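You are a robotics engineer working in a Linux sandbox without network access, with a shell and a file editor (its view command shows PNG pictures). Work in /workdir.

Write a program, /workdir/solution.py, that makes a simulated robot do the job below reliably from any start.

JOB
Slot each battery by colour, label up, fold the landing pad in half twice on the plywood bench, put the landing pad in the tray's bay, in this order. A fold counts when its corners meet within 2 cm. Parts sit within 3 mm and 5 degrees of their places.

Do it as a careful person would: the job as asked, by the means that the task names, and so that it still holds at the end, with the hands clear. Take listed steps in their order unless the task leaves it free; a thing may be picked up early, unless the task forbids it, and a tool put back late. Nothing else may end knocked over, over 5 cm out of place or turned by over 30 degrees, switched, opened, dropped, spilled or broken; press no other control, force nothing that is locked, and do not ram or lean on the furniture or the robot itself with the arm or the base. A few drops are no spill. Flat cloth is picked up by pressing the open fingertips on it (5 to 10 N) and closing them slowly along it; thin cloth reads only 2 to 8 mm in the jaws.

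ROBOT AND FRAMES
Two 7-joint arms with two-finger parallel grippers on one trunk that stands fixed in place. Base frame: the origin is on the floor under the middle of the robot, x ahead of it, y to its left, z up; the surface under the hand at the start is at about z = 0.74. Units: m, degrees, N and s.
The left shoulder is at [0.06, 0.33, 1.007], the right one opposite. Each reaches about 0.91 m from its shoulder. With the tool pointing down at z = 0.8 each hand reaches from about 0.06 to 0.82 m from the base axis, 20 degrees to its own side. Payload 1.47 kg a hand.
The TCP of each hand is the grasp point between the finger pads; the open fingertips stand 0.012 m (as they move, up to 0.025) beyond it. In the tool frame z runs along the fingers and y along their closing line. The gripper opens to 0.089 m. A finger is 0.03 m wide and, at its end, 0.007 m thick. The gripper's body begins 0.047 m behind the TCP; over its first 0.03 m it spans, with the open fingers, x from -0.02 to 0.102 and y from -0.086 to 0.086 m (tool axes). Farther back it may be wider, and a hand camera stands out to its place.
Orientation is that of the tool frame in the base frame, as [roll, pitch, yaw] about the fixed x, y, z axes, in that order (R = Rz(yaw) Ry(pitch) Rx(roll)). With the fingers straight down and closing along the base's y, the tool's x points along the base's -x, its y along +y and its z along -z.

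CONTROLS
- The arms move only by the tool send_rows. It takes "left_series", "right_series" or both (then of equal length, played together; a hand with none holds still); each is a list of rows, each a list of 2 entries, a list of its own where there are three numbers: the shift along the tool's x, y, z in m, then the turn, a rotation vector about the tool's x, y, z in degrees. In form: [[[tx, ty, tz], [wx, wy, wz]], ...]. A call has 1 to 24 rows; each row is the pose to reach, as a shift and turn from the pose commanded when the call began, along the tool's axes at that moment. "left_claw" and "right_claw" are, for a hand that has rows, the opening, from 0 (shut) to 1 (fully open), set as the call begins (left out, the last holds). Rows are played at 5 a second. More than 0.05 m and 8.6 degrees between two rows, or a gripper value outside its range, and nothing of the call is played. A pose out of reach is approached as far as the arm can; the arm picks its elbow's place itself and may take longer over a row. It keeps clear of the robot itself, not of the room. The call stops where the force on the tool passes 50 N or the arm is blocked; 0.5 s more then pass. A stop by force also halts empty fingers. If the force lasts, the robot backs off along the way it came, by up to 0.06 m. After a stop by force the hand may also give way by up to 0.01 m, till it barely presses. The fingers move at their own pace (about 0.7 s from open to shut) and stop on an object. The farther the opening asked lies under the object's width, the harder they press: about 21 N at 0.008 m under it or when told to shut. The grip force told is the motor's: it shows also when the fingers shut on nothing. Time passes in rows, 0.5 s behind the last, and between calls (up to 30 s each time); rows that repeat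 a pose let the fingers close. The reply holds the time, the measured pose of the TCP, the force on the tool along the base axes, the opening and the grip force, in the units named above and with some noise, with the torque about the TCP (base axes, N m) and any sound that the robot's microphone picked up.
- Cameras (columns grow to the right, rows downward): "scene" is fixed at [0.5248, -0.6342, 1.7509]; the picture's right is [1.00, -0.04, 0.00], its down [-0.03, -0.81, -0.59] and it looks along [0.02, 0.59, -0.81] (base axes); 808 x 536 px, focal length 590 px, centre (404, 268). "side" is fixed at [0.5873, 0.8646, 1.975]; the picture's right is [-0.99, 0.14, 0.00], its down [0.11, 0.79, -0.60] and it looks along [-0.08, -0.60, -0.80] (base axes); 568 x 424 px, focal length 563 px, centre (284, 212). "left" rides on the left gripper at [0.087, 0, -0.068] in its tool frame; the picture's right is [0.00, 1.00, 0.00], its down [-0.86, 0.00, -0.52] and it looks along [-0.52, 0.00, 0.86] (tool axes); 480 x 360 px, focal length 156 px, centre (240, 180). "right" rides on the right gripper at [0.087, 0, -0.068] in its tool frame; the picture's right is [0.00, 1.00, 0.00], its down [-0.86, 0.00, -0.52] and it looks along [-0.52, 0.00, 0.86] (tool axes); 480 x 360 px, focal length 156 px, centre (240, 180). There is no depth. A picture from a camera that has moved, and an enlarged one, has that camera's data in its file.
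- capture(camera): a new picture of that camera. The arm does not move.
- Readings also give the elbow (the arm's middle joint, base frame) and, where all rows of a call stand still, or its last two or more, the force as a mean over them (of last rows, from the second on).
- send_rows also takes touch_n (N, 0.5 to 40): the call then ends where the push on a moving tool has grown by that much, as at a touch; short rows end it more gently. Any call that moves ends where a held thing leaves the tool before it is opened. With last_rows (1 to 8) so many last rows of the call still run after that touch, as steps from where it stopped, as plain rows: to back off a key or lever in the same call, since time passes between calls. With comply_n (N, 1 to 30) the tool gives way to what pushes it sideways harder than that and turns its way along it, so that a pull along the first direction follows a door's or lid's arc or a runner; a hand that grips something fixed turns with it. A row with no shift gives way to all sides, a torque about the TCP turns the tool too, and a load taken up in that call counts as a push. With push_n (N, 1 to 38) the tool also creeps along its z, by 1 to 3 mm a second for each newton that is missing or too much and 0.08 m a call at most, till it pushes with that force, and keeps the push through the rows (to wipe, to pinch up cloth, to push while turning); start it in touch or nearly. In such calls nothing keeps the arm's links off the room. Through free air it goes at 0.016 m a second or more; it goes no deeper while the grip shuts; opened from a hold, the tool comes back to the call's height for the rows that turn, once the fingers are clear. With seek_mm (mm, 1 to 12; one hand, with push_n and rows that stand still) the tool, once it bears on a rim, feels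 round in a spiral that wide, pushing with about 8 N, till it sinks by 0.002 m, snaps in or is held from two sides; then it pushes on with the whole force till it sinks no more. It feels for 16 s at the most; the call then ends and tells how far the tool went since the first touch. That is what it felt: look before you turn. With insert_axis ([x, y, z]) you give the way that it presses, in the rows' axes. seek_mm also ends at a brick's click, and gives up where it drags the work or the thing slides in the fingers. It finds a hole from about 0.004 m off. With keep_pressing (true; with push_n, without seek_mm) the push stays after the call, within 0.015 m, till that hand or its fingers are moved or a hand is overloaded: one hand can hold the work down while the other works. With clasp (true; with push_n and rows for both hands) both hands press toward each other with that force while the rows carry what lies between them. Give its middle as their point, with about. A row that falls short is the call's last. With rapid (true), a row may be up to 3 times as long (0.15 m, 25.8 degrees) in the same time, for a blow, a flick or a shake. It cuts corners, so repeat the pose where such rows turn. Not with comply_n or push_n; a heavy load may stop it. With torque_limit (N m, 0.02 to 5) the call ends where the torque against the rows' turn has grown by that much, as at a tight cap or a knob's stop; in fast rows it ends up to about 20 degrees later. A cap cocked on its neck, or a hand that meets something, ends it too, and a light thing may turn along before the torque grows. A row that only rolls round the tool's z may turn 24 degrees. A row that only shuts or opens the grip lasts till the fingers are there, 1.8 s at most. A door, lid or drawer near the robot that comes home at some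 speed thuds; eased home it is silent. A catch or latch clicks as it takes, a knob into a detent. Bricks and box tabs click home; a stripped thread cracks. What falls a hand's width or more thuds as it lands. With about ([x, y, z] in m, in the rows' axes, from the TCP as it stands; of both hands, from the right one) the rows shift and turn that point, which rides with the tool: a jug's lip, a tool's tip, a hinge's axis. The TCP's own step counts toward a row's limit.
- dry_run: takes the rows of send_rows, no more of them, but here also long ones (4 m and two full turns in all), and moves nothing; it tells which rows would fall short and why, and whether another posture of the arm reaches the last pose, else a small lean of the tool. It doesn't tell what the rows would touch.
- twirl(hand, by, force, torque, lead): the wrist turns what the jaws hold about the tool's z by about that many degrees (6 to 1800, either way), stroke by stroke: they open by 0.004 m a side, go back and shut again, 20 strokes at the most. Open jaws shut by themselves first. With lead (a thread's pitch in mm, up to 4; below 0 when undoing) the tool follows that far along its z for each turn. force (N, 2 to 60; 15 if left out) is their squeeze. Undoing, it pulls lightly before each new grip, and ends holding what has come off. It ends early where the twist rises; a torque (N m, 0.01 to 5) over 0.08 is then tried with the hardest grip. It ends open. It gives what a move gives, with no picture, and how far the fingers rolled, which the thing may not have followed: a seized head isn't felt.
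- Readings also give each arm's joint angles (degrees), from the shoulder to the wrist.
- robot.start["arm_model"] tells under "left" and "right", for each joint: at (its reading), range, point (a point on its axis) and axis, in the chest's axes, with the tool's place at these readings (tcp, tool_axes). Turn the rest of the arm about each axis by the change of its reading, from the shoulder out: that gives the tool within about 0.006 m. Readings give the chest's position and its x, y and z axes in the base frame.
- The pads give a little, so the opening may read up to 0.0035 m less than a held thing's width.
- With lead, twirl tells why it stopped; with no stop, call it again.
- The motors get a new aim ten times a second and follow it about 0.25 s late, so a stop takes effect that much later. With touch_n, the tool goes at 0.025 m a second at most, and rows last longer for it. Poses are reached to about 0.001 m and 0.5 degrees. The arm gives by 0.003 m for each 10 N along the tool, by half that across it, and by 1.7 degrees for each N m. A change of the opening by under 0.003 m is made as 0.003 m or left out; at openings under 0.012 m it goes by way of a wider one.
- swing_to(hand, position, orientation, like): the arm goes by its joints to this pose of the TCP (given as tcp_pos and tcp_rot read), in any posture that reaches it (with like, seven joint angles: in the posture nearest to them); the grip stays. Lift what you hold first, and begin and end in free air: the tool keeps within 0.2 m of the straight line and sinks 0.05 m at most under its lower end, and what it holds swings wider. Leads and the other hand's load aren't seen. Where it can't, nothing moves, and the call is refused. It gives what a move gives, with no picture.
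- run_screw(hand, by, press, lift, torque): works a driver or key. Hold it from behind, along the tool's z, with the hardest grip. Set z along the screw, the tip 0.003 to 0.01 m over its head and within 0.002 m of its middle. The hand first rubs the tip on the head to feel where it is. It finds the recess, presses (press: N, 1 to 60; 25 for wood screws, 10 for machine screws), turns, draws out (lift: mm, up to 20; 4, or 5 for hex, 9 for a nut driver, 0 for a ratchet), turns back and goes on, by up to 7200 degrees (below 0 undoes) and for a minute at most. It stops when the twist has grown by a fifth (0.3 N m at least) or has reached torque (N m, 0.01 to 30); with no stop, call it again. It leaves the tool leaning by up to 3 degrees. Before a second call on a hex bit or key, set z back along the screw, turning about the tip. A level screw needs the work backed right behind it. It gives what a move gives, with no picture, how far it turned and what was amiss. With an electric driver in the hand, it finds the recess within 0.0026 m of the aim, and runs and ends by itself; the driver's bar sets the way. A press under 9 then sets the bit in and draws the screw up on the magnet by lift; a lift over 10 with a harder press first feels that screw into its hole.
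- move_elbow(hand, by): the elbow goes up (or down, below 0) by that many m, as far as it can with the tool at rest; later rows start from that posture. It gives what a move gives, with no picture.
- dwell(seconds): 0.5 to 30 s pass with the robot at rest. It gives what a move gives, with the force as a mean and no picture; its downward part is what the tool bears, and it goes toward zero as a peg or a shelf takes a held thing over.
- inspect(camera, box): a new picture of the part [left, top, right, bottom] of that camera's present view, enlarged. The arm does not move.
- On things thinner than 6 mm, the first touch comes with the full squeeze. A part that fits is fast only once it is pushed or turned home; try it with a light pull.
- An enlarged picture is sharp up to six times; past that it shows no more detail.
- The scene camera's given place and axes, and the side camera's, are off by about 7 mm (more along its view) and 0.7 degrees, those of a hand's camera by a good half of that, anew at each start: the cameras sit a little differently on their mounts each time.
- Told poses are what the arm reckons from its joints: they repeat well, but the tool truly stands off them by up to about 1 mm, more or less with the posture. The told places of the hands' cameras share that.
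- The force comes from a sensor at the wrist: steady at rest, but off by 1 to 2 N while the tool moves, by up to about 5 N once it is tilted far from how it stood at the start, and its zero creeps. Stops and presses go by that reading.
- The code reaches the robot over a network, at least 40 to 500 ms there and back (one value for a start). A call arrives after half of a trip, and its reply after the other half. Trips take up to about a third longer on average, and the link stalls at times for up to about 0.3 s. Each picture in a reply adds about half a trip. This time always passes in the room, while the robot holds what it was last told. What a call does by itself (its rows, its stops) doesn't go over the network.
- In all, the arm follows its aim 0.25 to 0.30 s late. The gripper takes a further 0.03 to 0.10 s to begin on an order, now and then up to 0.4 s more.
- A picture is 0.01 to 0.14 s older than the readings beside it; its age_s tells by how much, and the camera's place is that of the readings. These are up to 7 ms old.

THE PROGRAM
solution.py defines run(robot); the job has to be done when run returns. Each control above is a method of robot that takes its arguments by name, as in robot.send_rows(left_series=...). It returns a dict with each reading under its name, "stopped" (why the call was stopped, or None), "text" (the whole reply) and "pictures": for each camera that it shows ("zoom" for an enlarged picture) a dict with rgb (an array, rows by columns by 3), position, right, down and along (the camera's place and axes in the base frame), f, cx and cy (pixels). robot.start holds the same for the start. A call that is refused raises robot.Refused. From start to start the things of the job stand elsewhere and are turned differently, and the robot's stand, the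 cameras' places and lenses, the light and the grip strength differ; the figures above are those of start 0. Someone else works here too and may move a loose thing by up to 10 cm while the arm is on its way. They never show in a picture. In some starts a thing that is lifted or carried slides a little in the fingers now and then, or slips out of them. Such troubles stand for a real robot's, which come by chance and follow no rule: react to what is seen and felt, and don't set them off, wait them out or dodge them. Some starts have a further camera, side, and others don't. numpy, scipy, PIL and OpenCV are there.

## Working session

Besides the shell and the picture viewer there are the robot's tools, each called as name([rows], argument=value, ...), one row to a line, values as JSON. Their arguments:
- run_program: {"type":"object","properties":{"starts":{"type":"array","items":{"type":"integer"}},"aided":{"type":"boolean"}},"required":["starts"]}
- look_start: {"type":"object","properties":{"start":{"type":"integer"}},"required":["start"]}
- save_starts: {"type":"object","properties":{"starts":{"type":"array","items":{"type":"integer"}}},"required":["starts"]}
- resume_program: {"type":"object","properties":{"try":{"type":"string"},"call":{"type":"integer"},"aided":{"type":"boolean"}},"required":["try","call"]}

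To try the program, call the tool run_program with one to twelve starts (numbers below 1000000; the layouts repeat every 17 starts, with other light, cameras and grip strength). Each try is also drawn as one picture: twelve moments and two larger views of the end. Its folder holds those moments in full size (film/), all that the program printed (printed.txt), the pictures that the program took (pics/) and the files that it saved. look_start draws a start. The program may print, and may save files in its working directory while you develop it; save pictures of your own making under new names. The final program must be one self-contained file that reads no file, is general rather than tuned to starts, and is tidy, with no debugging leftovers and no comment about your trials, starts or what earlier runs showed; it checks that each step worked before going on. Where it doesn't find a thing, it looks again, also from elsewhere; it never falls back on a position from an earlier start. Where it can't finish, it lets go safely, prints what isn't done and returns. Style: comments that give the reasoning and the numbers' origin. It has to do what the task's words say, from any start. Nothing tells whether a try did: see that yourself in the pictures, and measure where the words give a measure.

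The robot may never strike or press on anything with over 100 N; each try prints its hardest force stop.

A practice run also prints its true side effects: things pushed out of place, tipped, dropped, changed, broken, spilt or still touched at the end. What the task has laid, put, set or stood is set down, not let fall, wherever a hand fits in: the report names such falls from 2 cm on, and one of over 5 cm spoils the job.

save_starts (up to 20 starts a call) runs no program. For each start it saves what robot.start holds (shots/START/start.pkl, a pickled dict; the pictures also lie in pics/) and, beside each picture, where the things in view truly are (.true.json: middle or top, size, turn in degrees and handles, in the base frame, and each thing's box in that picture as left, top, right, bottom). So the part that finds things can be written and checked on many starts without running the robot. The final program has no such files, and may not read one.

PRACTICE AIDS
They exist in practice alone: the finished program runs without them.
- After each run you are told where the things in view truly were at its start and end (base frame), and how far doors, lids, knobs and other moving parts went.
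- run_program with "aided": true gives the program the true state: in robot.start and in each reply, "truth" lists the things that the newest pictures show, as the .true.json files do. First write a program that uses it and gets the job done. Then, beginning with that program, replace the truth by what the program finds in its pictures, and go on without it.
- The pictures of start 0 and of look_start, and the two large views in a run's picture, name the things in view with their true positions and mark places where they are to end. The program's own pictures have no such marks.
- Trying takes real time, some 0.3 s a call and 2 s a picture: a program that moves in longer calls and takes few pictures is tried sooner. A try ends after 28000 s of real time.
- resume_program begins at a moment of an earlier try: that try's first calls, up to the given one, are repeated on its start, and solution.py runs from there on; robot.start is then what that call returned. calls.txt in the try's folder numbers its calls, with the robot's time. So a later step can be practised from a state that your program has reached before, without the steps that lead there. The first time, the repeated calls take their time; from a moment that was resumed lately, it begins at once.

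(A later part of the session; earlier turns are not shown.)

run_program(starts=[5001,5002,5003,5004,5005,5006,5007,5008,5009,5010,5011,5012])

```text
start 5001: the program ran to its end; ended at 441 s after 271 calls; force stops 0; side effects: none; picture: runs/107_start5001/film.png
truly, at the start (base frame, m): green flight pack middle [0.614, -0.195, 0.756], turned -85.0 degrees; pink flight pack middle [0.533, -0.056, 0.757], turned -74.0 degrees; white flight pack middle [0.551, -0.185, 0.756], turned -79.0 degrees; blue flight pack middle [0.621, -0.062, 0.756], turned -89.0 degrees; landing pad middle [0.607, 0.132, 0.741], its own corners [[0.43, 0.278, 0.741], [0.464, -0.048, 0.741], [0.796, -0.003, 0.741], [0.66, 0.16, 0.741]], 89% lying open; plywood bench top [0.625, -0.325, 0.74], turned -90.0 degrees; tray's bay top [0.714, -0.45, 0.744], turned -90.0 degrees; grey field tray middle [0.67, -0.45, 0.758], turned -90.0 degrees
truly, at the end (base frame, m): green flight pack middle [0.538, -0.339, 0.772], turned -90.0 degrees; pink flight pack middle [0.538, -0.413, 0.772], turned -90.0 degrees; white flight pack middle [0.537, -0.488, 0.772], turned -90.0 degrees; blue flight pack middle [0.538, -0.562, 0.772], turned -90.0 degrees; landing pad middle [0.715, -0.447, 0.747], its own corners [[0.634, -0.366, 0.745], [0.641, -0.367, 0.747], [0.638, -0.368, 0.749], [0.635, -0.366, 0.745]], 26% lying open; plywood bench top [0.625, -0.325, 0.74], turned -90.0 degrees; tray's bay top [0.714, -0.45, 0.744], turned -90.0 degrees; grey field tray middle [0.67, -0.45, 0.758], turned -90.0 degrees; white lead middle [0.6, 0.535, 0.742]; yellow lead middle [0.6, 0.68, 0.742]; white plug middle [0.698, 0.495, 0.746], turned -90.0 degrees

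start 5002: the program ran to its end; ended at 442 s after 280 calls; force stops 0; side effects: none; picture: runs/107_start5002/film.png
truly, at the start (base frame, m): green flight pack middle [0.646, -0.225, 0.756], turned -112.0 degrees; pink flight pack middle [0.568, -0.121, 0.756], turned -112.0 degrees; white flight pack middle [0.572, -0.218, 0.756], turned -120.0 degrees; blue flight pack middle [0.651, -0.054, 0.756], turned -75.0 degrees; landing pad middle [0.671, 0.148, 0.741], its own corners [[0.517, 0.318, 0.741], [0.507, -0.009, 0.741], [0.837, -0.014, 0.741], [0.73, 0.169, 0.741]], 88% lying open; plywood bench top [0.625, -0.325, 0.74], turned -90.0 degrees; tray's bay top [0.714, -0.45, 0.744], turned -90.0 degrees
truly, at the end (base frame, m): green flight pack middle [0.538, -0.34, 0.772], turned -90.0 degrees; pink flight pack middle [0.537, -0.413, 0.772], turned -90.0 degrees; white flight pack middle [0.538, -0.488, 0.772], turned -90.0 degrees; blue flight pack middle [0.537, -0.562, 0.772], turned -90.0 degrees; landing pad middle [0.716, -0.45, 0.748], its own corners [[0.635, -0.375, 0.745], [0.635, -0.375, 0.747], [0.633, -0.377, 0.75], [0.635, -0.373, 0.745]], 26% lying open; plywood bench top [0.625, -0.325, 0.74], turned -90.0 degrees; tray's bay top [0.714, -0.45, 0.744], turned -90.0 degrees; grey field tray middle [0.67, -0.45, 0.758], turned -90.0 degrees; white lead middle [0.6, 0.535, 0.742]; white plug middle [0.698, 0.495, 0.746], turned -90.0 degrees; white plug middle [0.698, 0.575, 0.746], turned -90.0 degrees

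start 5003: the program ran to its end; ended at 530 s after 320 calls; force stops 0; side effects: none; picture: runs/107_start5003/film.png
truly, at the start (base frame, m): green flight pack middle [0.632, -0.166, 0.756], turned -82.0 degrees; pink flight pack middle [0.542, -0.04, 0.756], turned -106.0 degrees; white flight pack middle [0.557, -0.144, 0.756], turned -87.0 degrees; blue flight pack middle [0.64, -0.029, 0.756], turned -72.0 degrees; landing pad middle [0.617, 0.171, 0.741], its own corners [[0.452, 0.332, 0.741], [0.462, 0.005, 0.741], [0.792, 0.02, 0.741], [0.674, 0.196, 0.741]], 89% lying open; plywood bench top [0.625, -0.275, 0.74], turned -90.0 degrees; tray's bay top [0.714, -0.4, 0.744], turned -90.0 degrees; grey field tray middle [0.67, -0.4, 0.758], turned -90.0 degrees
truly, at the end (base frame, m): green flight pack middle [0.538, -0.289, 0.772], turned -90.0 degrees; pink flight pack middle [0.538, -0.363, 0.772], turned -90.0 degrees; white flight pack middle [0.538, -0.438, 0.772], turned -90.0 degrees; blue flight pack middle [0.538, -0.512, 0.772], turned -90.0 degrees; landing pad middle [0.712, -0.398, 0.747], its own corners [[0.631, -0.318, 0.745], [0.637, -0.321, 0.747], [0.631, -0.323, 0.749], [0.631, -0.318, 0.745]], 27% lying open; plywood bench top [0.625, -0.275, 0.74], turned -90.0 degrees; tray's bay top [0.714, -0.4, 0.744], turned -90.0 degrees; grey field tray middle [0.67, -0.4, 0.758], turned -90.0 degrees; white lead middle [0.6, 0.585, 0.742]; white plug middle [0.698, 0.545, 0.746], turned -90.0 degrees

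start 5004: the program ran to its end; ended at 463 s after 262 calls; force stops 0; side effects: none; picture: runs/107_start5004/film.png
truly, at the start (base frame, m): green flight pack middle [0.635, -0.203, 0.756], turned -100.0 degrees; pink flight pack middle [0.571, -0.061, 0.756], turned -113.0 degrees; white flight pack middle [0.563, -0.204, 0.756], turned -72.0 degrees; blue flight pack middle [0.666, -0.069, 0.756], turned -88.0 degrees; landing pad middle [0.719, 0.181, 0.741], its own corners [[0.604, 0.38, 0.741], [0.525, 0.063, 0.741], [0.847, -0.012, 0.741], [0.782, 0.19, 0.741]], 89% lying open; plywood bench top [0.625, -0.325, 0.74], turned -90.0 degrees; tray's bay top [0.714, -0.45, 0.744], turned -90.0 degrees
truly, at the end (base frame, m): green flight pack middle [0.537, -0.339, 0.772], turned -90.0 degrees; pink flight pack middle [0.538, -0.414, 0.772], turned -90.0 degrees; white flight pack middle [0.538, -0.487, 0.772], turned -90.0 degrees; blue flight pack middle [0.537, -0.562, 0.772], turned -90.0 degrees; landing pad middle [0.716, -0.451, 0.748], its own corners [[0.639, -0.368, 0.745], [0.644, -0.367, 0.748], [0.639, -0.372, 0.749], [0.642, -0.367, 0.745]], 26% lying open; plywood bench top [0.625, -0.325, 0.74], turned -90.0 degrees; tray's bay top [0.714, -0.45, 0.744], turned -90.0 degrees; grey field tray middle [0.67, -0.45, 0.758], turned -90.0 degrees; white lead middle [0.6, 0.535, 0.742]; white plug middle [0.698, 0.495, 0.746], turned -90.0 degrees; white plug middle [0.698, 0.575, 0.746], turned -90.0 degrees

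start 5005: the program ran to its end; ended at 853 s after 536 calls; force stops 0; side effects: none; picture: runs/107_start5005/film.png
truly, at the start (base frame, m): green flight pack middle [0.653, -0.112, 0.756], turned -77.0 degrees; pink flight pack middle [0.518, 0.018, 0.756], turned -97.0 degrees; white flight pack middle [0.562, -0.12, 0.756], turned -77.0 degrees; blue flight pack middle [0.631, 0.012, 0.756], turned -71.0 degrees; landing pad middle [0.699, 0.296, 0.741], its own corners [[0.526, 0.448, 0.741], [0.553, 0.122, 0.741], [0.881, 0.154, 0.741], [0.755, 0.324, 0.741]], 88% lying open; plywood bench top [0.625, -0.225, 0.74], turned -90.0 degrees; tray's bay top [0.714, -0.35, 0.744], turned -90.0 degrees; grey field tray middle [0.67, -0.35, 0.758], turned -90.0 degrees
truly, at the end (base frame, m): green flight pack middle [0.538, -0.24, 0.772], turned -90.0 degrees; pink flight pack middle [0.539, -0.313, 0.772], turned -90.0 degrees; white flight pack middle [0.538, -0.388, 0.772], turned -90.0 degrees; blue flight pack middle [0.537, -0.462, 0.772], turned -90.0 degrees; landing pad middle [0.714, -0.353, 0.747], its own corners [[0.632, -0.275, 0.746], [0.638, -0.276, 0.747], [0.636, -0.277, 0.75], [0.629, -0.274, 0.745]], 27% lying open; plywood bench top [0.625, -0.225, 0.74], turned -90.0 degrees; tray's bay top [0.715, -0.351, 0.744], turned -90.0 degrees; grey field tray middle [0.671, -0.351, 0.758], turned -90.0 degrees; white lead middle [0.6, 0.635, 0.742]; white plug middle [0.698, 0.595, 0.746], turned -90.0 degrees

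start 5006: the program ran to its end; ended at 445 s after 294 calls; force stops 0; side effects: none; picture: runs/107_start5006/film.png
truly, at the start (base frame, m): green flight pack middle [0.643, -0.079, 0.756], turned -81.0 degrees; pink flight pack middle [0.566, 0.032, 0.756], turned -83.0 degrees; white flight pack middle [0.57, -0.139, 0.756], turned -95.0 degrees; blue flight pack middle [0.637, 0.04, 0.756], turned -87.0 degrees; landing pad middle [0.683, 0.241, 0.741], its own corners [[0.545, 0.425, 0.741], [0.504, 0.101, 0.741], [0.832, 0.064, 0.741], [0.744, 0.257, 0.741]], 88% lying open; plywood bench top [0.625, -0.225, 0.74], turned -90.0 degrees; tray's bay top [0.714, -0.35, 0.744], turned -90.0 degrees; grey field tray middle [0.67, -0.35, 0.758], turned -90.0 degrees
truly, at the end (base frame, m): green flight pack middle [0.537, -0.24, 0.772], turned -90.0 degrees; pink flight pack middle [0.538, -0.313, 0.772], turned -90.0 degrees; white flight pack middle [0.538, -0.388, 0.772], turned -90.0 degrees; blue flight pack middle [0.537, -0.462, 0.772], turned -90.0 degrees; landing pad middle [0.717, -0.348, 0.747], its own corners [[0.639, -0.266, 0.745], [0.635, -0.271, 0.746], [0.634, -0.274, 0.749], [0.637, -0.268, 0.745]], 27% lying open; plywood bench top [0.625, -0.225, 0.74], turned -90.0 degrees; tray's bay top [0.714, -0.35, 0.744], turned -90.0 degrees; grey field tray middle [0.67, -0.35, 0.758], turned -90.0 degrees; white lead middle [0.6, 0.635, 0.742]; white plug middle [0.698, 0.595, 0.746], turned -90.0 degrees

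start 5007: the program ran to its end; ended at 409 s after 261 calls; force stops 0; side effects: none; picture: runs/107_start5007/film.png
truly, at the start (base frame, m): green flight pack middle [0.628, -0.166, 0.756], turned -98.0 degrees; pink flight pack middle [0.574, -0.06, 0.756], turned -69.0 degrees; white flight pack middle [0.532, -0.152, 0.756], turned -82.0 degrees; blue flight pack middle [0.639, -0.023, 0.756], turned -81.0 degrees; landing pad middle [0.697, 0.206, 0.741], its own corners [[0.58, 0.405, 0.741], [0.503, 0.086, 0.741], [0.825, 0.014, 0.741], [0.759, 0.216, 0.741]], 88% lying open; plywood bench top [0.625, -0.275, 0.74], turned -90.0 degrees; tray's bay top [0.714, -0.4, 0.744], turned -90.0 degrees; grey field tray middle [0.67, -0.4, 0.758], turned -90.0 degrees
truly, at the end (base frame, m): green flight pack middle [0.537, -0.29, 0.772], turned -90.0 degrees; pink flight pack middle [0.538, -0.364, 0.772], turned -90.0 degrees; white flight pack middle [0.538, -0.438, 0.772], turned -90.0 degrees; blue flight pack middle [0.537, -0.512, 0.772], turned -90.0 degrees; landing pad middle [0.716, -0.396, 0.748], its own corners [[0.638, -0.315, 0.746], [0.642, -0.315, 0.748], [0.639, -0.317, 0.749], [0.639, -0.312, 0.745]], 26% lying open; plywood bench top [0.625, -0.275, 0.74], turned -90.0 degrees; tray's bay top [0.714, -0.4, 0.744], turned -90.0 degrees; grey field tray middle [0.67, -0.4, 0.758], turned -90.0 degrees; white lead middle [0.6, 0.585, 0.742]

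start 5008: the program ran to its end; ended at 456 s after 265 calls; force stops 0; side effects: none; picture: runs/107_start5008/film.png
truly, at the start (base frame, m): green flight pack middle [0.656, -0.137, 0.756], turned -112.0 degrees; pink flight pack middle [0.53, -0.078, 0.756], turned -102.0 degrees; white flight pack middle [0.553, -0.178, 0.756], turned -111.0 degrees; blue flight pack middle [0.66, -0.048, 0.756], turned -76.0 degrees; landing pad middle [0.682, 0.2, 0.741], its own corners [[0.487, 0.322, 0.741], [0.566, 0.004, 0.741], [0.885, 0.089, 0.741], [0.733, 0.237, 0.741]], 89% lying open; plywood bench top [0.625, -0.275, 0.74], turned -90.0 degrees; tray's bay top [0.714, -0.4, 0.744], turned -90.0 degrees; grey field tray middle [0.67, -0.4, 0.758], turned -90.0 degrees
truly, at the end (base frame, m): green flight pack middle [0.538, -0.29, 0.772], turned -90.0 degrees; pink flight pack middle [0.538, -0.363, 0.772], turned -90.0 degrees; white flight pack middle [0.538, -0.438, 0.772], turned -89.0 degrees; blue flight pack middle [0.538, -0.511, 0.772], turned -90.0 degrees; landing pad middle [0.718, -0.394, 0.748], its own corners [[0.635, -0.317, 0.745], [0.641, -0.317, 0.749], [0.636, -0.32, 0.749], [0.636, -0.314, 0.745]], 26% lying open; plywood bench top [0.625, -0.275, 0.74], turned -90.0 degrees; tray's bay top [0.714, -0.4, 0.744], turned -90.0 degrees; grey field tray middle [0.67, -0.4, 0.758], turned -90.0 degrees; white lead middle [0.6, 0.585, 0.742]; white plug middle [0.698, 0.545, 0.746], turned -90.0 degrees; yellow lead middle [0.6, 0.73, 0.742]

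start 5009: the program ran to its end; ended at 436 s after 270 calls; force stops 0; side effects: none; picture: runs/107_start5009/film.png
truly, at the start (base frame, m): green flight pack middle [0.627, -0.217, 0.756], turned -97.0 degrees; pink flight pack middle [0.531, -0.084, 0.756], turned -88.0 degrees; white flight pack middle [0.552, -0.174, 0.756], turned -82.0 degrees; blue flight pack middle [0.608, -0.072, 0.756], turned -93.0 degrees; landing pad middle [0.626, 0.127, 0.741], its own corners [[0.451, 0.276, 0.741], [0.483, -0.05, 0.741], [0.811, -0.012, 0.741], [0.682, 0.156, 0.741]], 88% lying open; plywood bench top [0.625, -0.325, 0.74], turned -90.0 degrees; tray's bay top [0.714, -0.45, 0.744], turned -90.0 degrees; grey field tray middle [0.67, -0.45, 0.758], turned -90.0 degrees
truly, at the end (base frame, m): green flight pack middle [0.538, -0.34, 0.772], turned -90.0 degrees; pink flight pack middle [0.538, -0.414, 0.772], turned -90.0 degrees; white flight pack middle [0.537, -0.488, 0.772], turned -90.0 degrees; blue flight pack middle [0.537, -0.562, 0.772], turned -90.0 degrees; landing pad middle [0.714, -0.447, 0.748], its own corners [[0.628, -0.372, 0.745], [0.632, -0.369, 0.748], [0.632, -0.374, 0.751], [0.63, -0.371, 0.745]], 26% lying open; plywood bench top [0.625, -0.325, 0.74], turned -90.0 degrees; tray's bay top [0.714, -0.45, 0.744], turned -90.0 degrees; grey field tray middle [0.67, -0.45, 0.758], turned -90.0 degrees; white lead middle [0.6, 0.535, 0.742]; yellow lead middle [0.6, 0.68, 0.742]

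start 5010: the program ran to its end; ended at 567 s after 344 calls; force stops 0; side effects: none; picture: runs/107_start5010/film.png
truly, at the start (base frame, m): green flight pack middle [0.714, -0.039, 0.756], turned -89.0 degrees; pink flight pack middle [0.573, 0.136, 0.756], turned -71.0 degrees; white flight pack middle [0.603, -0.04, 0.756], turned -76.0 degrees; blue flight pack middle [0.674, 0.098, 0.756], turned -99.0 degrees; landing pad middle [0.736, 0.343, 0.741], its own corners [[0.577, 0.51, 0.741], [0.575, 0.182, 0.741], [0.905, 0.185, 0.741], [0.794, 0.366, 0.741]], 88% lying open; plywood bench top [0.675, -0.125, 0.74], turned -90.0 degrees; tray's bay top [0.764, -0.25, 0.744], turned -90.0 degrees; grey field tray middle [0.72, -0.25, 0.758], turned -90.0 degrees
truly, at the end (base frame, m): green flight pack middle [0.587, -0.139, 0.772], turned -90.0 degrees; pink flight pack middle [0.587, -0.213, 0.772], turned -90.0 degrees; white flight pack middle [0.587, -0.288, 0.772], turned -90.0 degrees; blue flight pack middle [0.588, -0.362, 0.772], turned -90.0 degrees; landing pad middle [0.768, -0.246, 0.748], its own corners [[0.687, -0.168, 0.745], [0.691, -0.168, 0.747], [0.688, -0.17, 0.749], [0.689, -0.165, 0.745]], 26% lying open; plywood bench top [0.675, -0.125, 0.74], turned -90.0 degrees; tray's bay top [0.764, -0.25, 0.744], turned -90.0 degrees; grey field tray middle [0.72, -0.25, 0.758], turned -90.0 degrees

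start 5011: the program ran to its end; ended at 527 s after 281 calls; force stops 0; side effects: none; picture: runs/107_start5011/film.png
truly, at the start (base frame, m): green flight pack middle [0.672, -0.087, 0.756], turned -95.0 degrees; pink flight pack middle [0.522, 0.023, 0.756], turned -79.0 degrees; white flight pack middle [0.521, -0.073, 0.756], turned -81.0 degrees; blue flight pack middle [0.639, 0.076, 0.756], turned -69.0 degrees; landing pad middle [0.696, 0.274, 0.741], its own corners [[0.552, 0.453, 0.741], [0.522, 0.127, 0.741], [0.851, 0.102, 0.741], [0.756, 0.292, 0.741]], 88% lying open; plywood bench top [0.625, -0.175, 0.74], turned -90.0 degrees; tray's bay top [0.714, -0.3, 0.744], turned -90.0 degrees; grey field tray middle [0.67, -0.3, 0.758], turned -90.0 degrees
truly, at the end (base frame, m): green flight pack middle [0.538, -0.19, 0.772], turned -90.0 degrees; pink flight pack middle [0.538, -0.264, 0.772], turned -90.0 degrees; white flight pack middle [0.537, -0.337, 0.772], turned -90.0 degrees; blue flight pack middle [0.538, -0.411, 0.772], turned -90.0 degrees; landing pad middle [0.714, -0.303, 0.748], its own corners [[0.636, -0.222, 0.745], [0.636, -0.218, 0.748], [0.633, -0.225, 0.749], [0.641, -0.221, 0.745]], 26% lying open; plywood bench top [0.625, -0.175, 0.74], turned -90.0 degrees; tray's bay top [0.714, -0.3, 0.744], turned -90.0 degrees; grey field tray middle [0.67, -0.3, 0.758], turned -90.0 degrees; white lead middle [0.6, 0.685, 0.742]

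start 5012: the program ran to its end; ended at 541 s after 293 calls; force stops 0; side effects: none; picture: runs/107_start5012/film.png
truly, at the start (base frame, m): green flight pack middle [0.667, -0.139, 0.756], turned -65.0 degrees; pink flight pack middle [0.577, -0.002, 0.756], turned -84.0 degrees; white flight pack middle [0.567, -0.124, 0.756], turned -118.0 degrees; blue flight pack middle [0.652, -0.018, 0.756], turned -95.0 degrees; landing pad middle [0.6, 0.225, 0.741], its own corners [[0.468, 0.414, 0.741], [0.416, 0.091, 0.741], [0.743, 0.043, 0.741], [0.661, 0.239, 0.741]], 88% lying open; plywood bench top [0.625, -0.275, 0.74], turned -90.0 degrees; tray's bay top [0.714, -0.4, 0.744], turned -90.0 degrees; grey field tray middle [0.67, -0.4, 0.758], turned -90.0 degrees
truly, at the end (base frame, m): green flight pack middle [0.538, -0.29, 0.772], turned -90.0 degrees; pink flight pack middle [0.538, -0.364, 0.772], turned -90.0 degrees; white flight pack middle [0.538, -0.437, 0.772], turned -90.0 degrees; blue flight pack middle [0.538, -0.512, 0.772], turned -90.0 degrees; landing pad middle [0.712, -0.402, 0.747], its own corners [[0.632, -0.323, 0.745], [0.635, -0.324, 0.747], [0.632, -0.324, 0.749], [0.632, -0.321, 0.745]], 26% lying open; plywood bench top [0.625, -0.275, 0.74], turned -90.0 degrees; tray's bay top [0.714, -0.4, 0.744], turned -90.0 degrees; grey field tray middle [0.67, -0.4, 0.758], turned -90.0 degrees; white lead middle [0.6, 0.585, 0.742]; white plug middle [0.698, 0.545, 0.746], turned -90.0 degrees
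```

```bash
cd /workdir && cp solution.py dev/fallback6.py && for d in runs/107_*; do echo "$d printed: $(wc -c < $d/printed.txt) $(cat $d/printed.txt)"; done; ls runs/107_start5005 runs/107_start5005/film; cat /tmp/h.py; python /tmp/h.py 107
```

```text
runs/107_start5001 printed: 0 
runs/107_start5002 printed: 0 
runs/107_start5003 printed: 0 
runs/107_start5004 printed: 0 
runs/107_start5005 printed: 0 
runs/107_start5006 printed: 0 
runs/107_start5007 printed: 0 
runs/107_start5008 printed: 0 
runs/107_start5009 printed: 0 
runs/107_start5010 printed: 0 
runs/107_start5011 printed: 0 
runs/107_start5012 printed: 0 
runs/107_start5005:
calls.txt
film
film.png
pics
printed.txt
solution.py

runs/107_start5005/film:
00_0s.png
01_44s.png
02_71s.png
03_106s.png
04_156s.png
05_196s.png
06_278s.png
07_349s.png
08_498s.png
09_689s.png
10_764s.png
11_853s.png
import glob,os,json,sys,cv2,numpy as np
ims=[]
for d in sorted(glob.glob(f'/workdir/runs/{sys.argv[1]}_start*')):
    calls=[l.split() for l in open(d+'/calls.txt')]
    pics=[f for f in sorted(glob.glob(d+'/pics/*.json')) if not os.path.basename(f).startswith('000')]
    idx=[i for i,c in enumerate(calls) if c[3] in('capture','inspect')]
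    assert len(idx)==len(pics),(len(idx),len(pics))
    print('==',d[-9:])
    for j,(i,f) in enumerate(zip(idx,pics)):
        p=json.load(open(f))['position']
        if f.endswith('left.json') and abs(p[2]-1.12)<0.004: break
        if f.endswith('right.json') and abs(p[2]-0.99)<0.003 and j>10:
            print('  ',calls[i][1],' '.join(f"{calls[k][3][0]}{float(calls[k][1])-float(calls[k-1][1]):.1f}" for k in range(i-12,i+1)))
            im=cv2.imread(f[:-5]+'.png'); im=cv2.resize(im,(320,240)); cv2.putText(im,d.split('start')[-1]+' '+calls[i][1],(3,14),0,0.5,(0,255,255),1); ims.append(im)
while len(ims)%5: ims.append(ims[0]*0)
cv2.imwrite('/tmp/m.png',np.vstack([np.hstack(ims[i:i+5]) for i in range(0,len(ims),5)]))
== start5001
== start5002
== start5003
   73.1 s6.6 s1.4 s3.2 c0.3 i0.4 s2.1 s2.2 s1.4 s3.3 s1.4 s1.0 s1.7 c0.3
   88.1 s1.7 c0.3 i0.4 s2.4 c0.2 i0.4 s2.6 c0.3 s5.2 c0.2 i0.4 s2.6 c0.3
   154.4 c0.3 i0.3 s3.2 c0.2 i0.4 s1.9 s2.2 s1.4 s3.6 s1.4 s0.9 s1.6 c0.3
   195.8 c0.3 i0.3 s3.9 c0.3 i0.3 s2.7 s3.0 s1.1 s3.5 s1.4 s0.9 s2.0 c0.3
   211.4 s2.0 c0.3 i0.3 s2.7 c0.2 i0.4 s2.5 c0.3 s5.2 c0.2 i0.4 s3.2 c0.2
== start5004
== start5005
   113.2 c0.1 i0.1 s3.5 c0.1 i0.1 s1.9 s2.1 s1.5 s2.2 s1.2 s0.9 s2.4 c0.1
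   128.1 s2.4 c0.1 i0.1 s3.0 c0.1 i0.2 s2.3 c0.1 s5.3 c0.1 i0.2 s3.4 c0.1
   143.8 s3.4 c0.1 i0.1 s3.9 c0.1 i0.2 s2.5 s2.0 s1.3 s1.2 s1.0 s3.3 c0.1
   159.8 s3.3 c0.1 i0.1 s3.8 c0.1 i0.1 s3.2 c0.1 s5.1 c0.1 i0.1 s3.2 c0.1
   178.7 c0.1 i0.1 s3.8 c0.1 i0.2 s2.4 s2.1 s1.2 s4.6 s1.3 s0.8 s2.2 c0.1
   215.3 c0.1 i0.1 s4.1 c0.1 i0.1 s2.5 s2.8 s1.6 s1.7 s1.3 s0.8 s2.0 c0.1
   233.1 c0.1 i0.1 s2.1 s2.0 s1.0 s3.1 c0.1 i0.1 s2.8 s1.0 s1.1 s1.4 c0.1
   248.4 c0.1 i0.2 s1.6 s2.1 s1.5 s1.5 c0.1 i0.1 s2.0 s1.6 s0.9 s1.4 c0.1
   340.5 s2.1 c0.1 i0.1 s1.3 s3.0 s6.1 s2.4 s1.6 s5.0 s1.5 s1.0 s1.4 c0.1
   438.0 s2.1 c0.1 i0.1 s2.1 c0.1 i0.2 s2.1 c0.1 i0.1 s1.3 s3.3 s8.2 c0.1
   548.1 c0.1 i0.2 s1.2 s3.4 s7.8 s2.3 s1.5 s3.3 s2.0 s1.0 s1.0 s2.5 c0.1
== start5006
   87.8 c0.1 i0.1 s2.2 c0.1 i0.1 s1.9 s2.0 s1.6 s3.4 s1.2 s0.8 s1.3 c0.0
   99.4 s1.3 c0.0 i0.2 s1.7 c0.1 i0.1 s2.3 c0.0 s5.0 c0.0 i0.2 s1.9 c0.1
   111.2 c0.1 i0.1 s1.8 c0.0 i0.2 s1.7 s2.0 s1.3 s1.4 s1.2 s0.8 s1.3 c0.0
== start5007
== start5008
== start5009
== start5010
   84.8 s3.9 c0.1 i0.3 s5.3 s3.2 s2.1 s1.5 s2.7 s1.2 s0.9 s3.4 s3.1 c0.2
   101.2 s3.1 c0.2 i0.2 s2.9 c0.2 i0.2 s3.2 c0.1 s5.8 c0.1 i0.3 s3.2 c0.2
   145.2 c0.2 i0.3 s2.0 s2.1 s1.3 s3.8 c0.2 i0.3 s2.9 s1.1 s1.2 s1.3 c0.1
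   197.9 c0.2 i0.2 s5.2 s3.6 s2.1 s1.6 s4.2 s2.8 s1.1 s1.0 s3.9 s3.1 c0.1
   240.4 i0.3 s3.1 c0.1 i0.3 s2.2 s2.1 s1.1 s3.4 s2.9 s1.5 s1.2 s1.7 c0.2
== start5011
   150.6 c0.4 i0.4 s4.7 s3.8 s2.2 s1.7 s4.6 s3.0 s1.3 s1.2 s5.0 s2.9 c0.3
== start5012
   110.5 c0.4 i0.5 s3.8 c0.4 i0.5 s2.2 s2.3 s1.8 s2.7 s1.5 s1.0 s2.7 c0.3
   128.7 s2.7 c0.3 i0.6 s3.3 c0.3 i0.5 s2.7 c0.3 s5.6 c0.3 i0.6 s3.7 c0.3
```

View /workdir/runs/107_start5005/film.png

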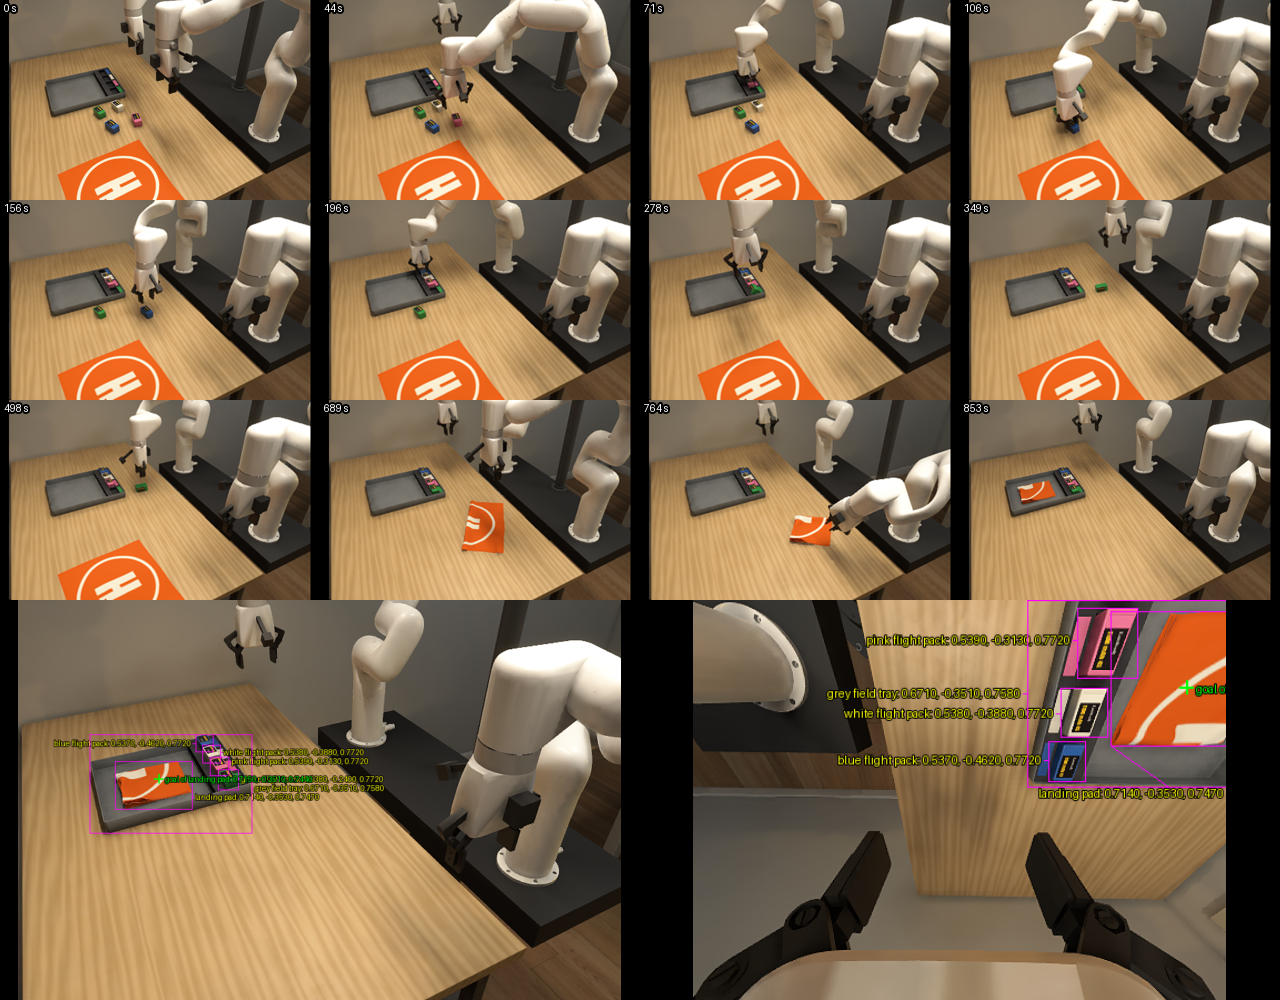

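```bash
cd /workdir && cat > /tmp/e.py <<'E'
import glob,cv2,numpy as np,itertools
ims=[]
for d in sorted(glob.glob('/workdir/runs/107_start*')):
    im=cv2.imread(sorted(glob.glob(d+'/film/*.png'))[-1])
    h,w=im.shape[:2]
    # last whole right-camera picture that looks down on the tray
    f=sorted(glob.glob(d+'/pics/*zoom*.png'))[-1]
    z=cv2.resize(cv2.imread(f),(400,300)); cv2.putText(z,d[-4:],(4,18),0,0.6,(0,255,255),2); ims.append(z)
cv2.imwrite('/tmp/ends.png',np.vstack([np.hstack(ims[i:i+4]) for i in range(0,12,4)]))
C={5001:[[0.634,-0.366,0.745],[0.641,-0.367,0.747],[0.638,-0.368,0.749],[0.635,-0.366,0.745]],
5002:[[0.635,-0.375,0.745],[0.635,-0.375,0.747],[0.633,-0.377,0.75],[0.635,-0.373,0.745]],
5003:[[0.631,-0.318,0.745],[0.637,-0.321,0.747],[0.631,-0.323,0.749],[0.631,-0.318,0.745]],
5004:[[0.639,-0.368,0.745],[0.644,-0.367,0.748],[0.639,-0.372,0.749],[0.642,-0.367,0.745]],
5005:[[0.632,-0.275,0.746],[0.638,-0.276,0.747],[0.636,-0.277,0.75],[0.629,-0.274,0.745]],
5006:[[0.639,-0.266,0.745],[0.635,-0.271,0.746],[0.634,-0.274,0.749],[0.637,-0.268,0.745]],
5007:[[0.638,-0.315,0.746],[0.642,-0.315,0.748],[0.639,-0.317,0.749],[0.639,-0.312,0.745]],
5008:[[0.635,-0.317,0.745],[0.641,-0.317,0.749],[0.636,-0.32,0.749],[0.636,-0.314,0.745]],
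5009:[[0.628,-0.372,0.745],[0.632,-0.369,0.748],[0.632,-0.374,0.751],[0.63,-0.371,0.745]],
5010:[[0.687,-0.168,0.745],[0.691,-0.168,0.747],[0.688,-0.17,0.749],[0.689,-0.165,0.745]],
5011:[[0.636,-0.222,0.745],[0.636,-0.218,0.748],[0.633,-0.225,0.749],[0.641,-0.221,0.745]],
5012:[[0.632,-0.323,0.745],[0.635,-0.324,0.747],[0.632,-0.324,0.749],[0.632,-0.321,0.745]]}
for k,c in C.items():
    print(k, round(1000*max(np.linalg.norm(np.subtract(a,b)) for a,b in itertools.combinations(c,2)),1),'mm')
E
python /tmp/e.py; head -50 runs/107_start5003/calls.txt | tail -22; cmp solution.py runs/107_start5003/solution.py && echo same-file
```

```text
5001 7.3 mm
5002 6.7 mm
5003 7.0 mm
5004 7.1 mm
5005 9.4 mm
5006 10.2 mm
5007 6.4 mm
5008 7.2 mm
5009 7.5 mm
5010 6.5 mm
5011 9.8 mm
5012 5.0 mm
29 47.1 s send_rows
30 47.4 s capture
31 47.8 s inspect
32 54.4 s send_rows
33 55.8 s send_rows
34 59.0 s send_rows
35 59.3 s capture
36 59.7 s inspect
37 61.8 s send_rows
38 64.0 s send_rows
39 65.4 s send_rows
40 68.7 s send_rows
41 70.1 s send_rows
42 71.1 s send_rows
43 72.8 s send_rows
44 73.1 s capture
45 73.5 s inspect
46 75.9 s send_rows
47 76.1 s capture
48 76.5 s inspect
49 79.1 s send_rows
50 79.4 s capture
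same-file
```

View /tmp/m.png

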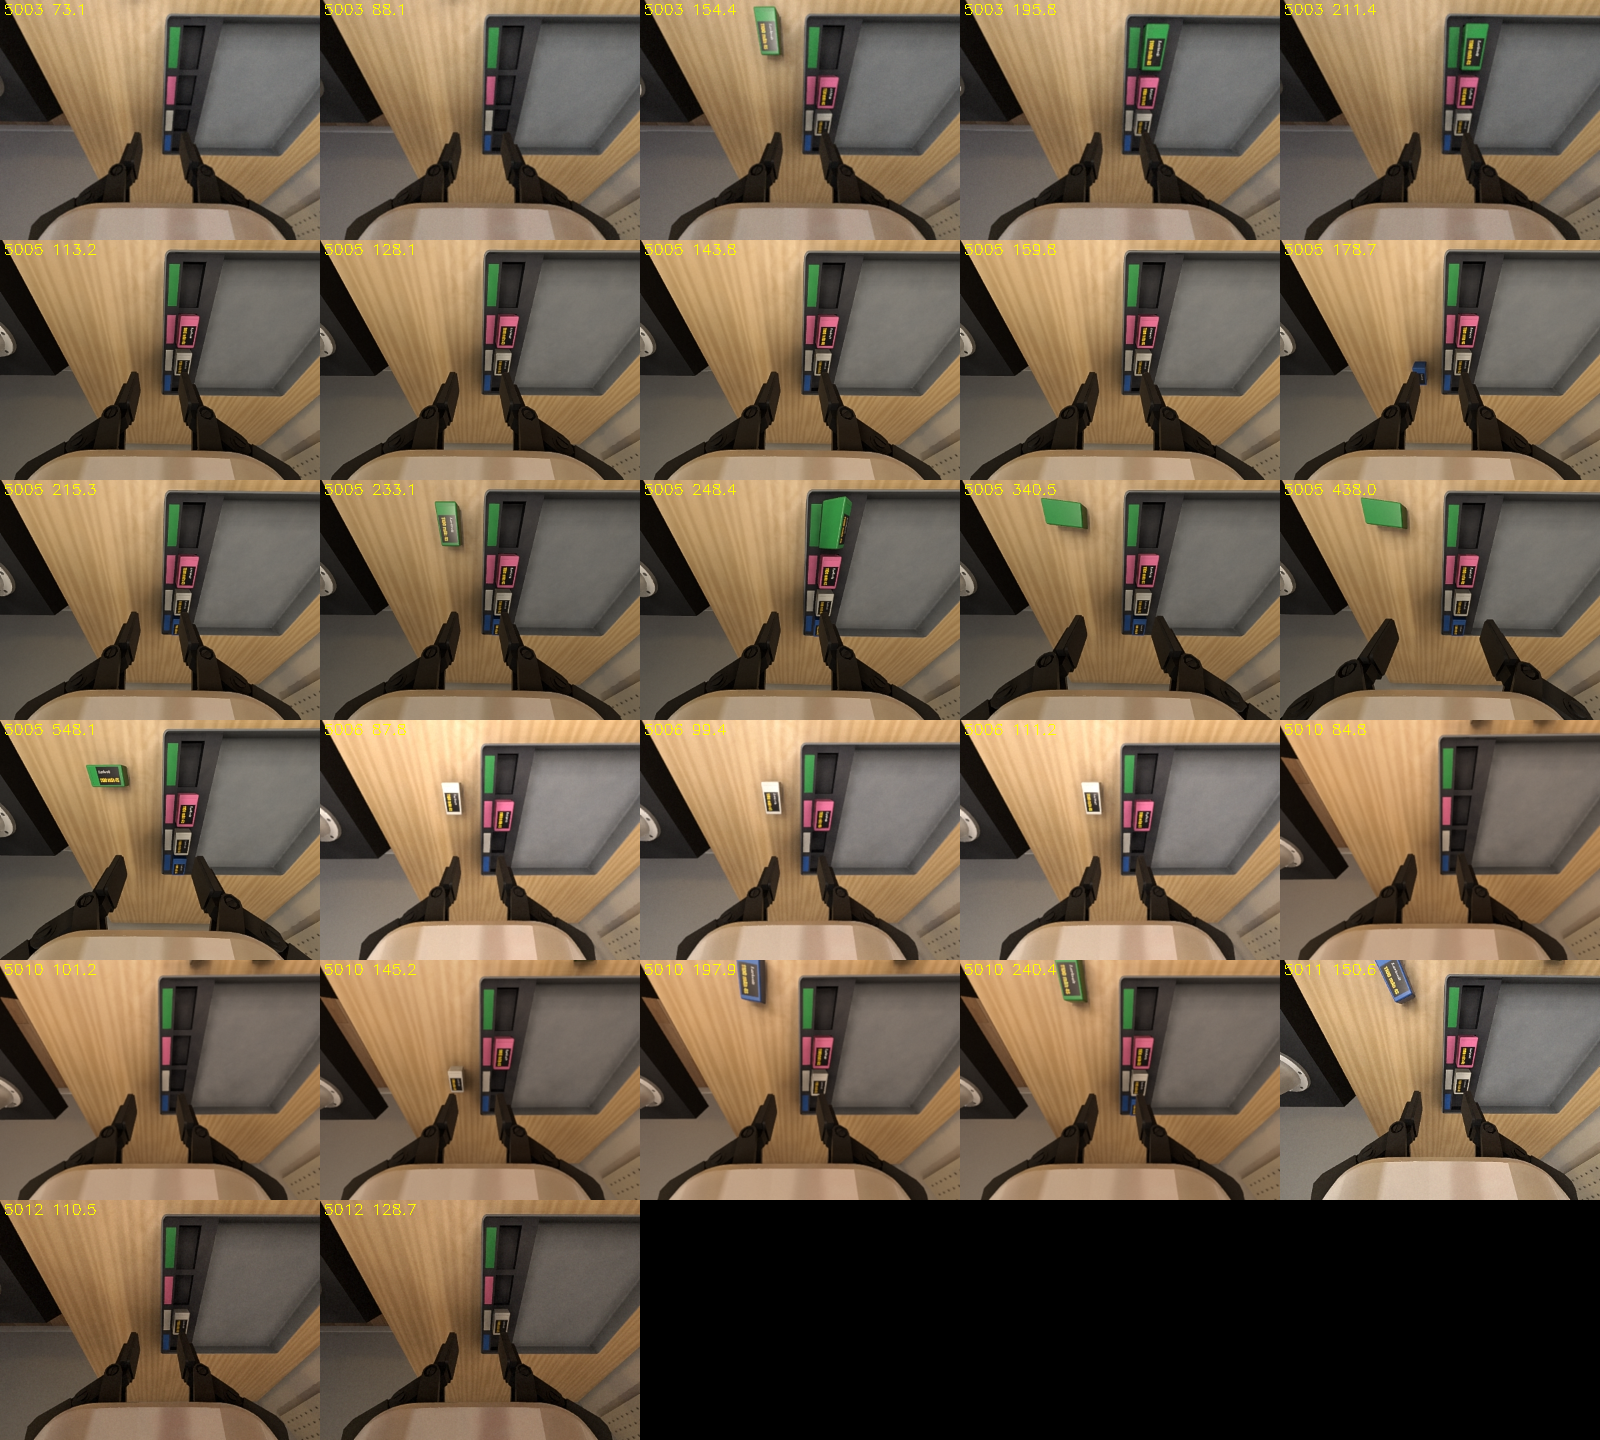

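```bash
cd /workdir && cat > /tmp/e2.py <<'E'
import glob,cv2,json,os,numpy as np
ims=[]
for d in sorted(glob.glob('/workdir/runs/107_start*')):
    f=sorted(glob.glob(d+'/pics/*_right.png'))[-1]
    z=cv2.resize(cv2.imread(f),(400,300)); cv2.putText(z,d[-4:],(4,18),0,0.6,(0,255,255),2); ims.append(z)
cv2.imwrite('/tmp/ends.png',np.vstack([np.hstack(ims[i:i+4]) for i in range(0,12,4)]))
# the close look that follows each retake's first tray view, and the last picture before it
ims=[]
for s,ts in {5003:[73.1,154.4,195.8],5005:[113.2,143.8,178.7,215.3,233.1,248.4],5006:[87.8,111.2],5010:[145.2,240.4],5012:[110.5]}.items():
    d=f'/workdir/runs/107_start{s}'
    calls=[l.split() for l in open(d+'/calls.txt')]
    pics=[f for f in sorted(glob.glob(d+'/pics/*.json')) if not os.path.basename(f).startswith('000')]
    idx=[i for i,c in enumerate(calls) if c[3] in('capture','inspect')]
    for t in ts:
        j=[k for k,i in enumerate(idx) if abs(float(calls[i][1])-t)<0.01 and calls[i][3]=='capture'][0]
        for k in (j-1,j+3):
            im=cv2.resize(cv2.imread(pics[k][:-5]+'.png'),(256,192)); cv2.putText(im,f'{s} {calls[idx[k]][1]}',(3,14),0,0.5,(0,255,255),1); ims.append(im)
while len(ims)%6: ims.append(ims[0]*0)
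cv2.imwrite('/tmp/m2.png',np.vstack([np.hstack(ims[i:i+6]) for i in range(0,len(ims),6)]))
E
python /tmp/e2.py
```

```text
(no output)
```

View /tmp/ends.png

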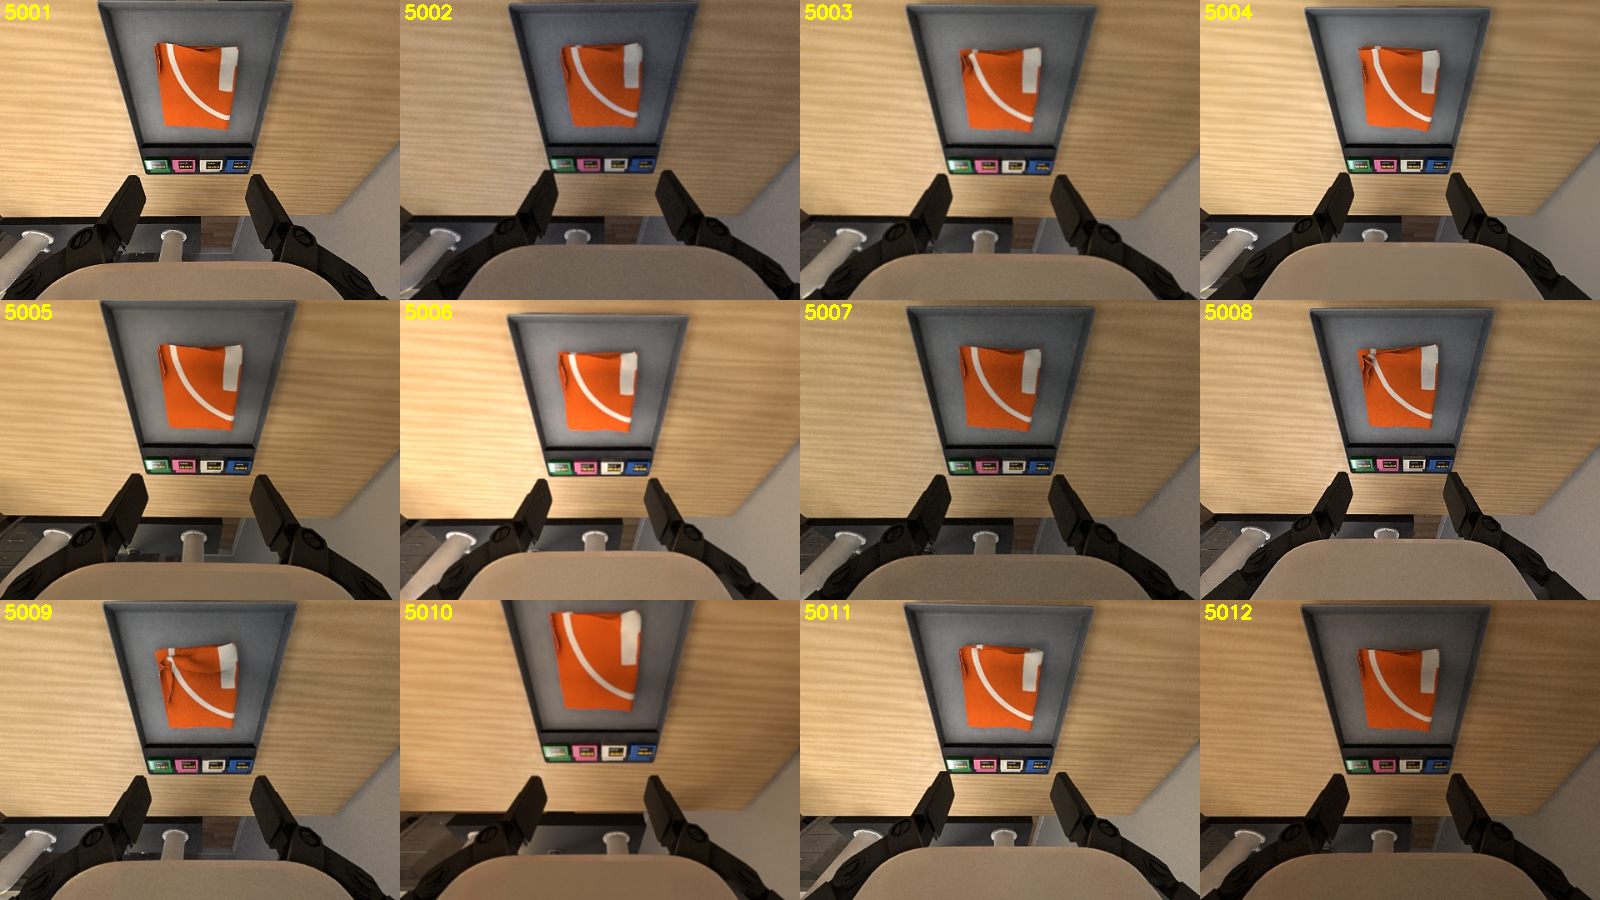

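View /tmp/m2.png

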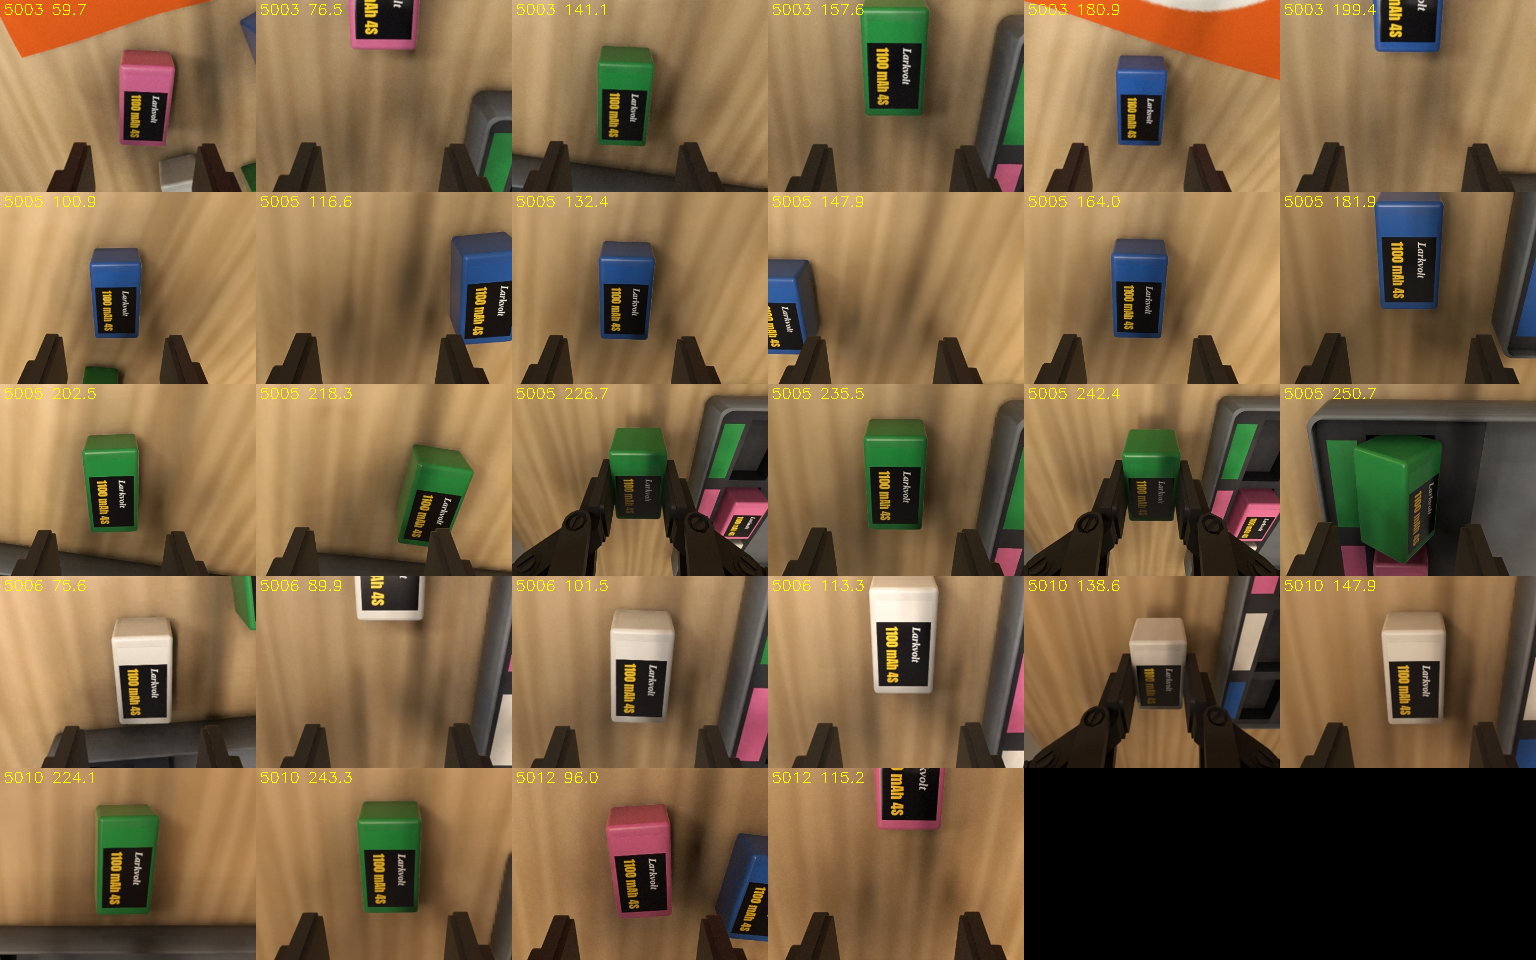

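```bash
cd /workdir && cat src/*.py | cmp - solution.py && cmp solution.py runs/107_start5012/solution.py && echo "tested file is the final file"; grep -nE "open\(|imread|imwrite|pickle|truth|np\.load|np\.save|print\(|TODO|debug" solution.py
```

```text
tested file is the final file
1442:        print(f"Stopped: {trouble}. Not done: {', '.join(todo)}.")
1446:        print("The hands could not be taken clear:", trouble)
```

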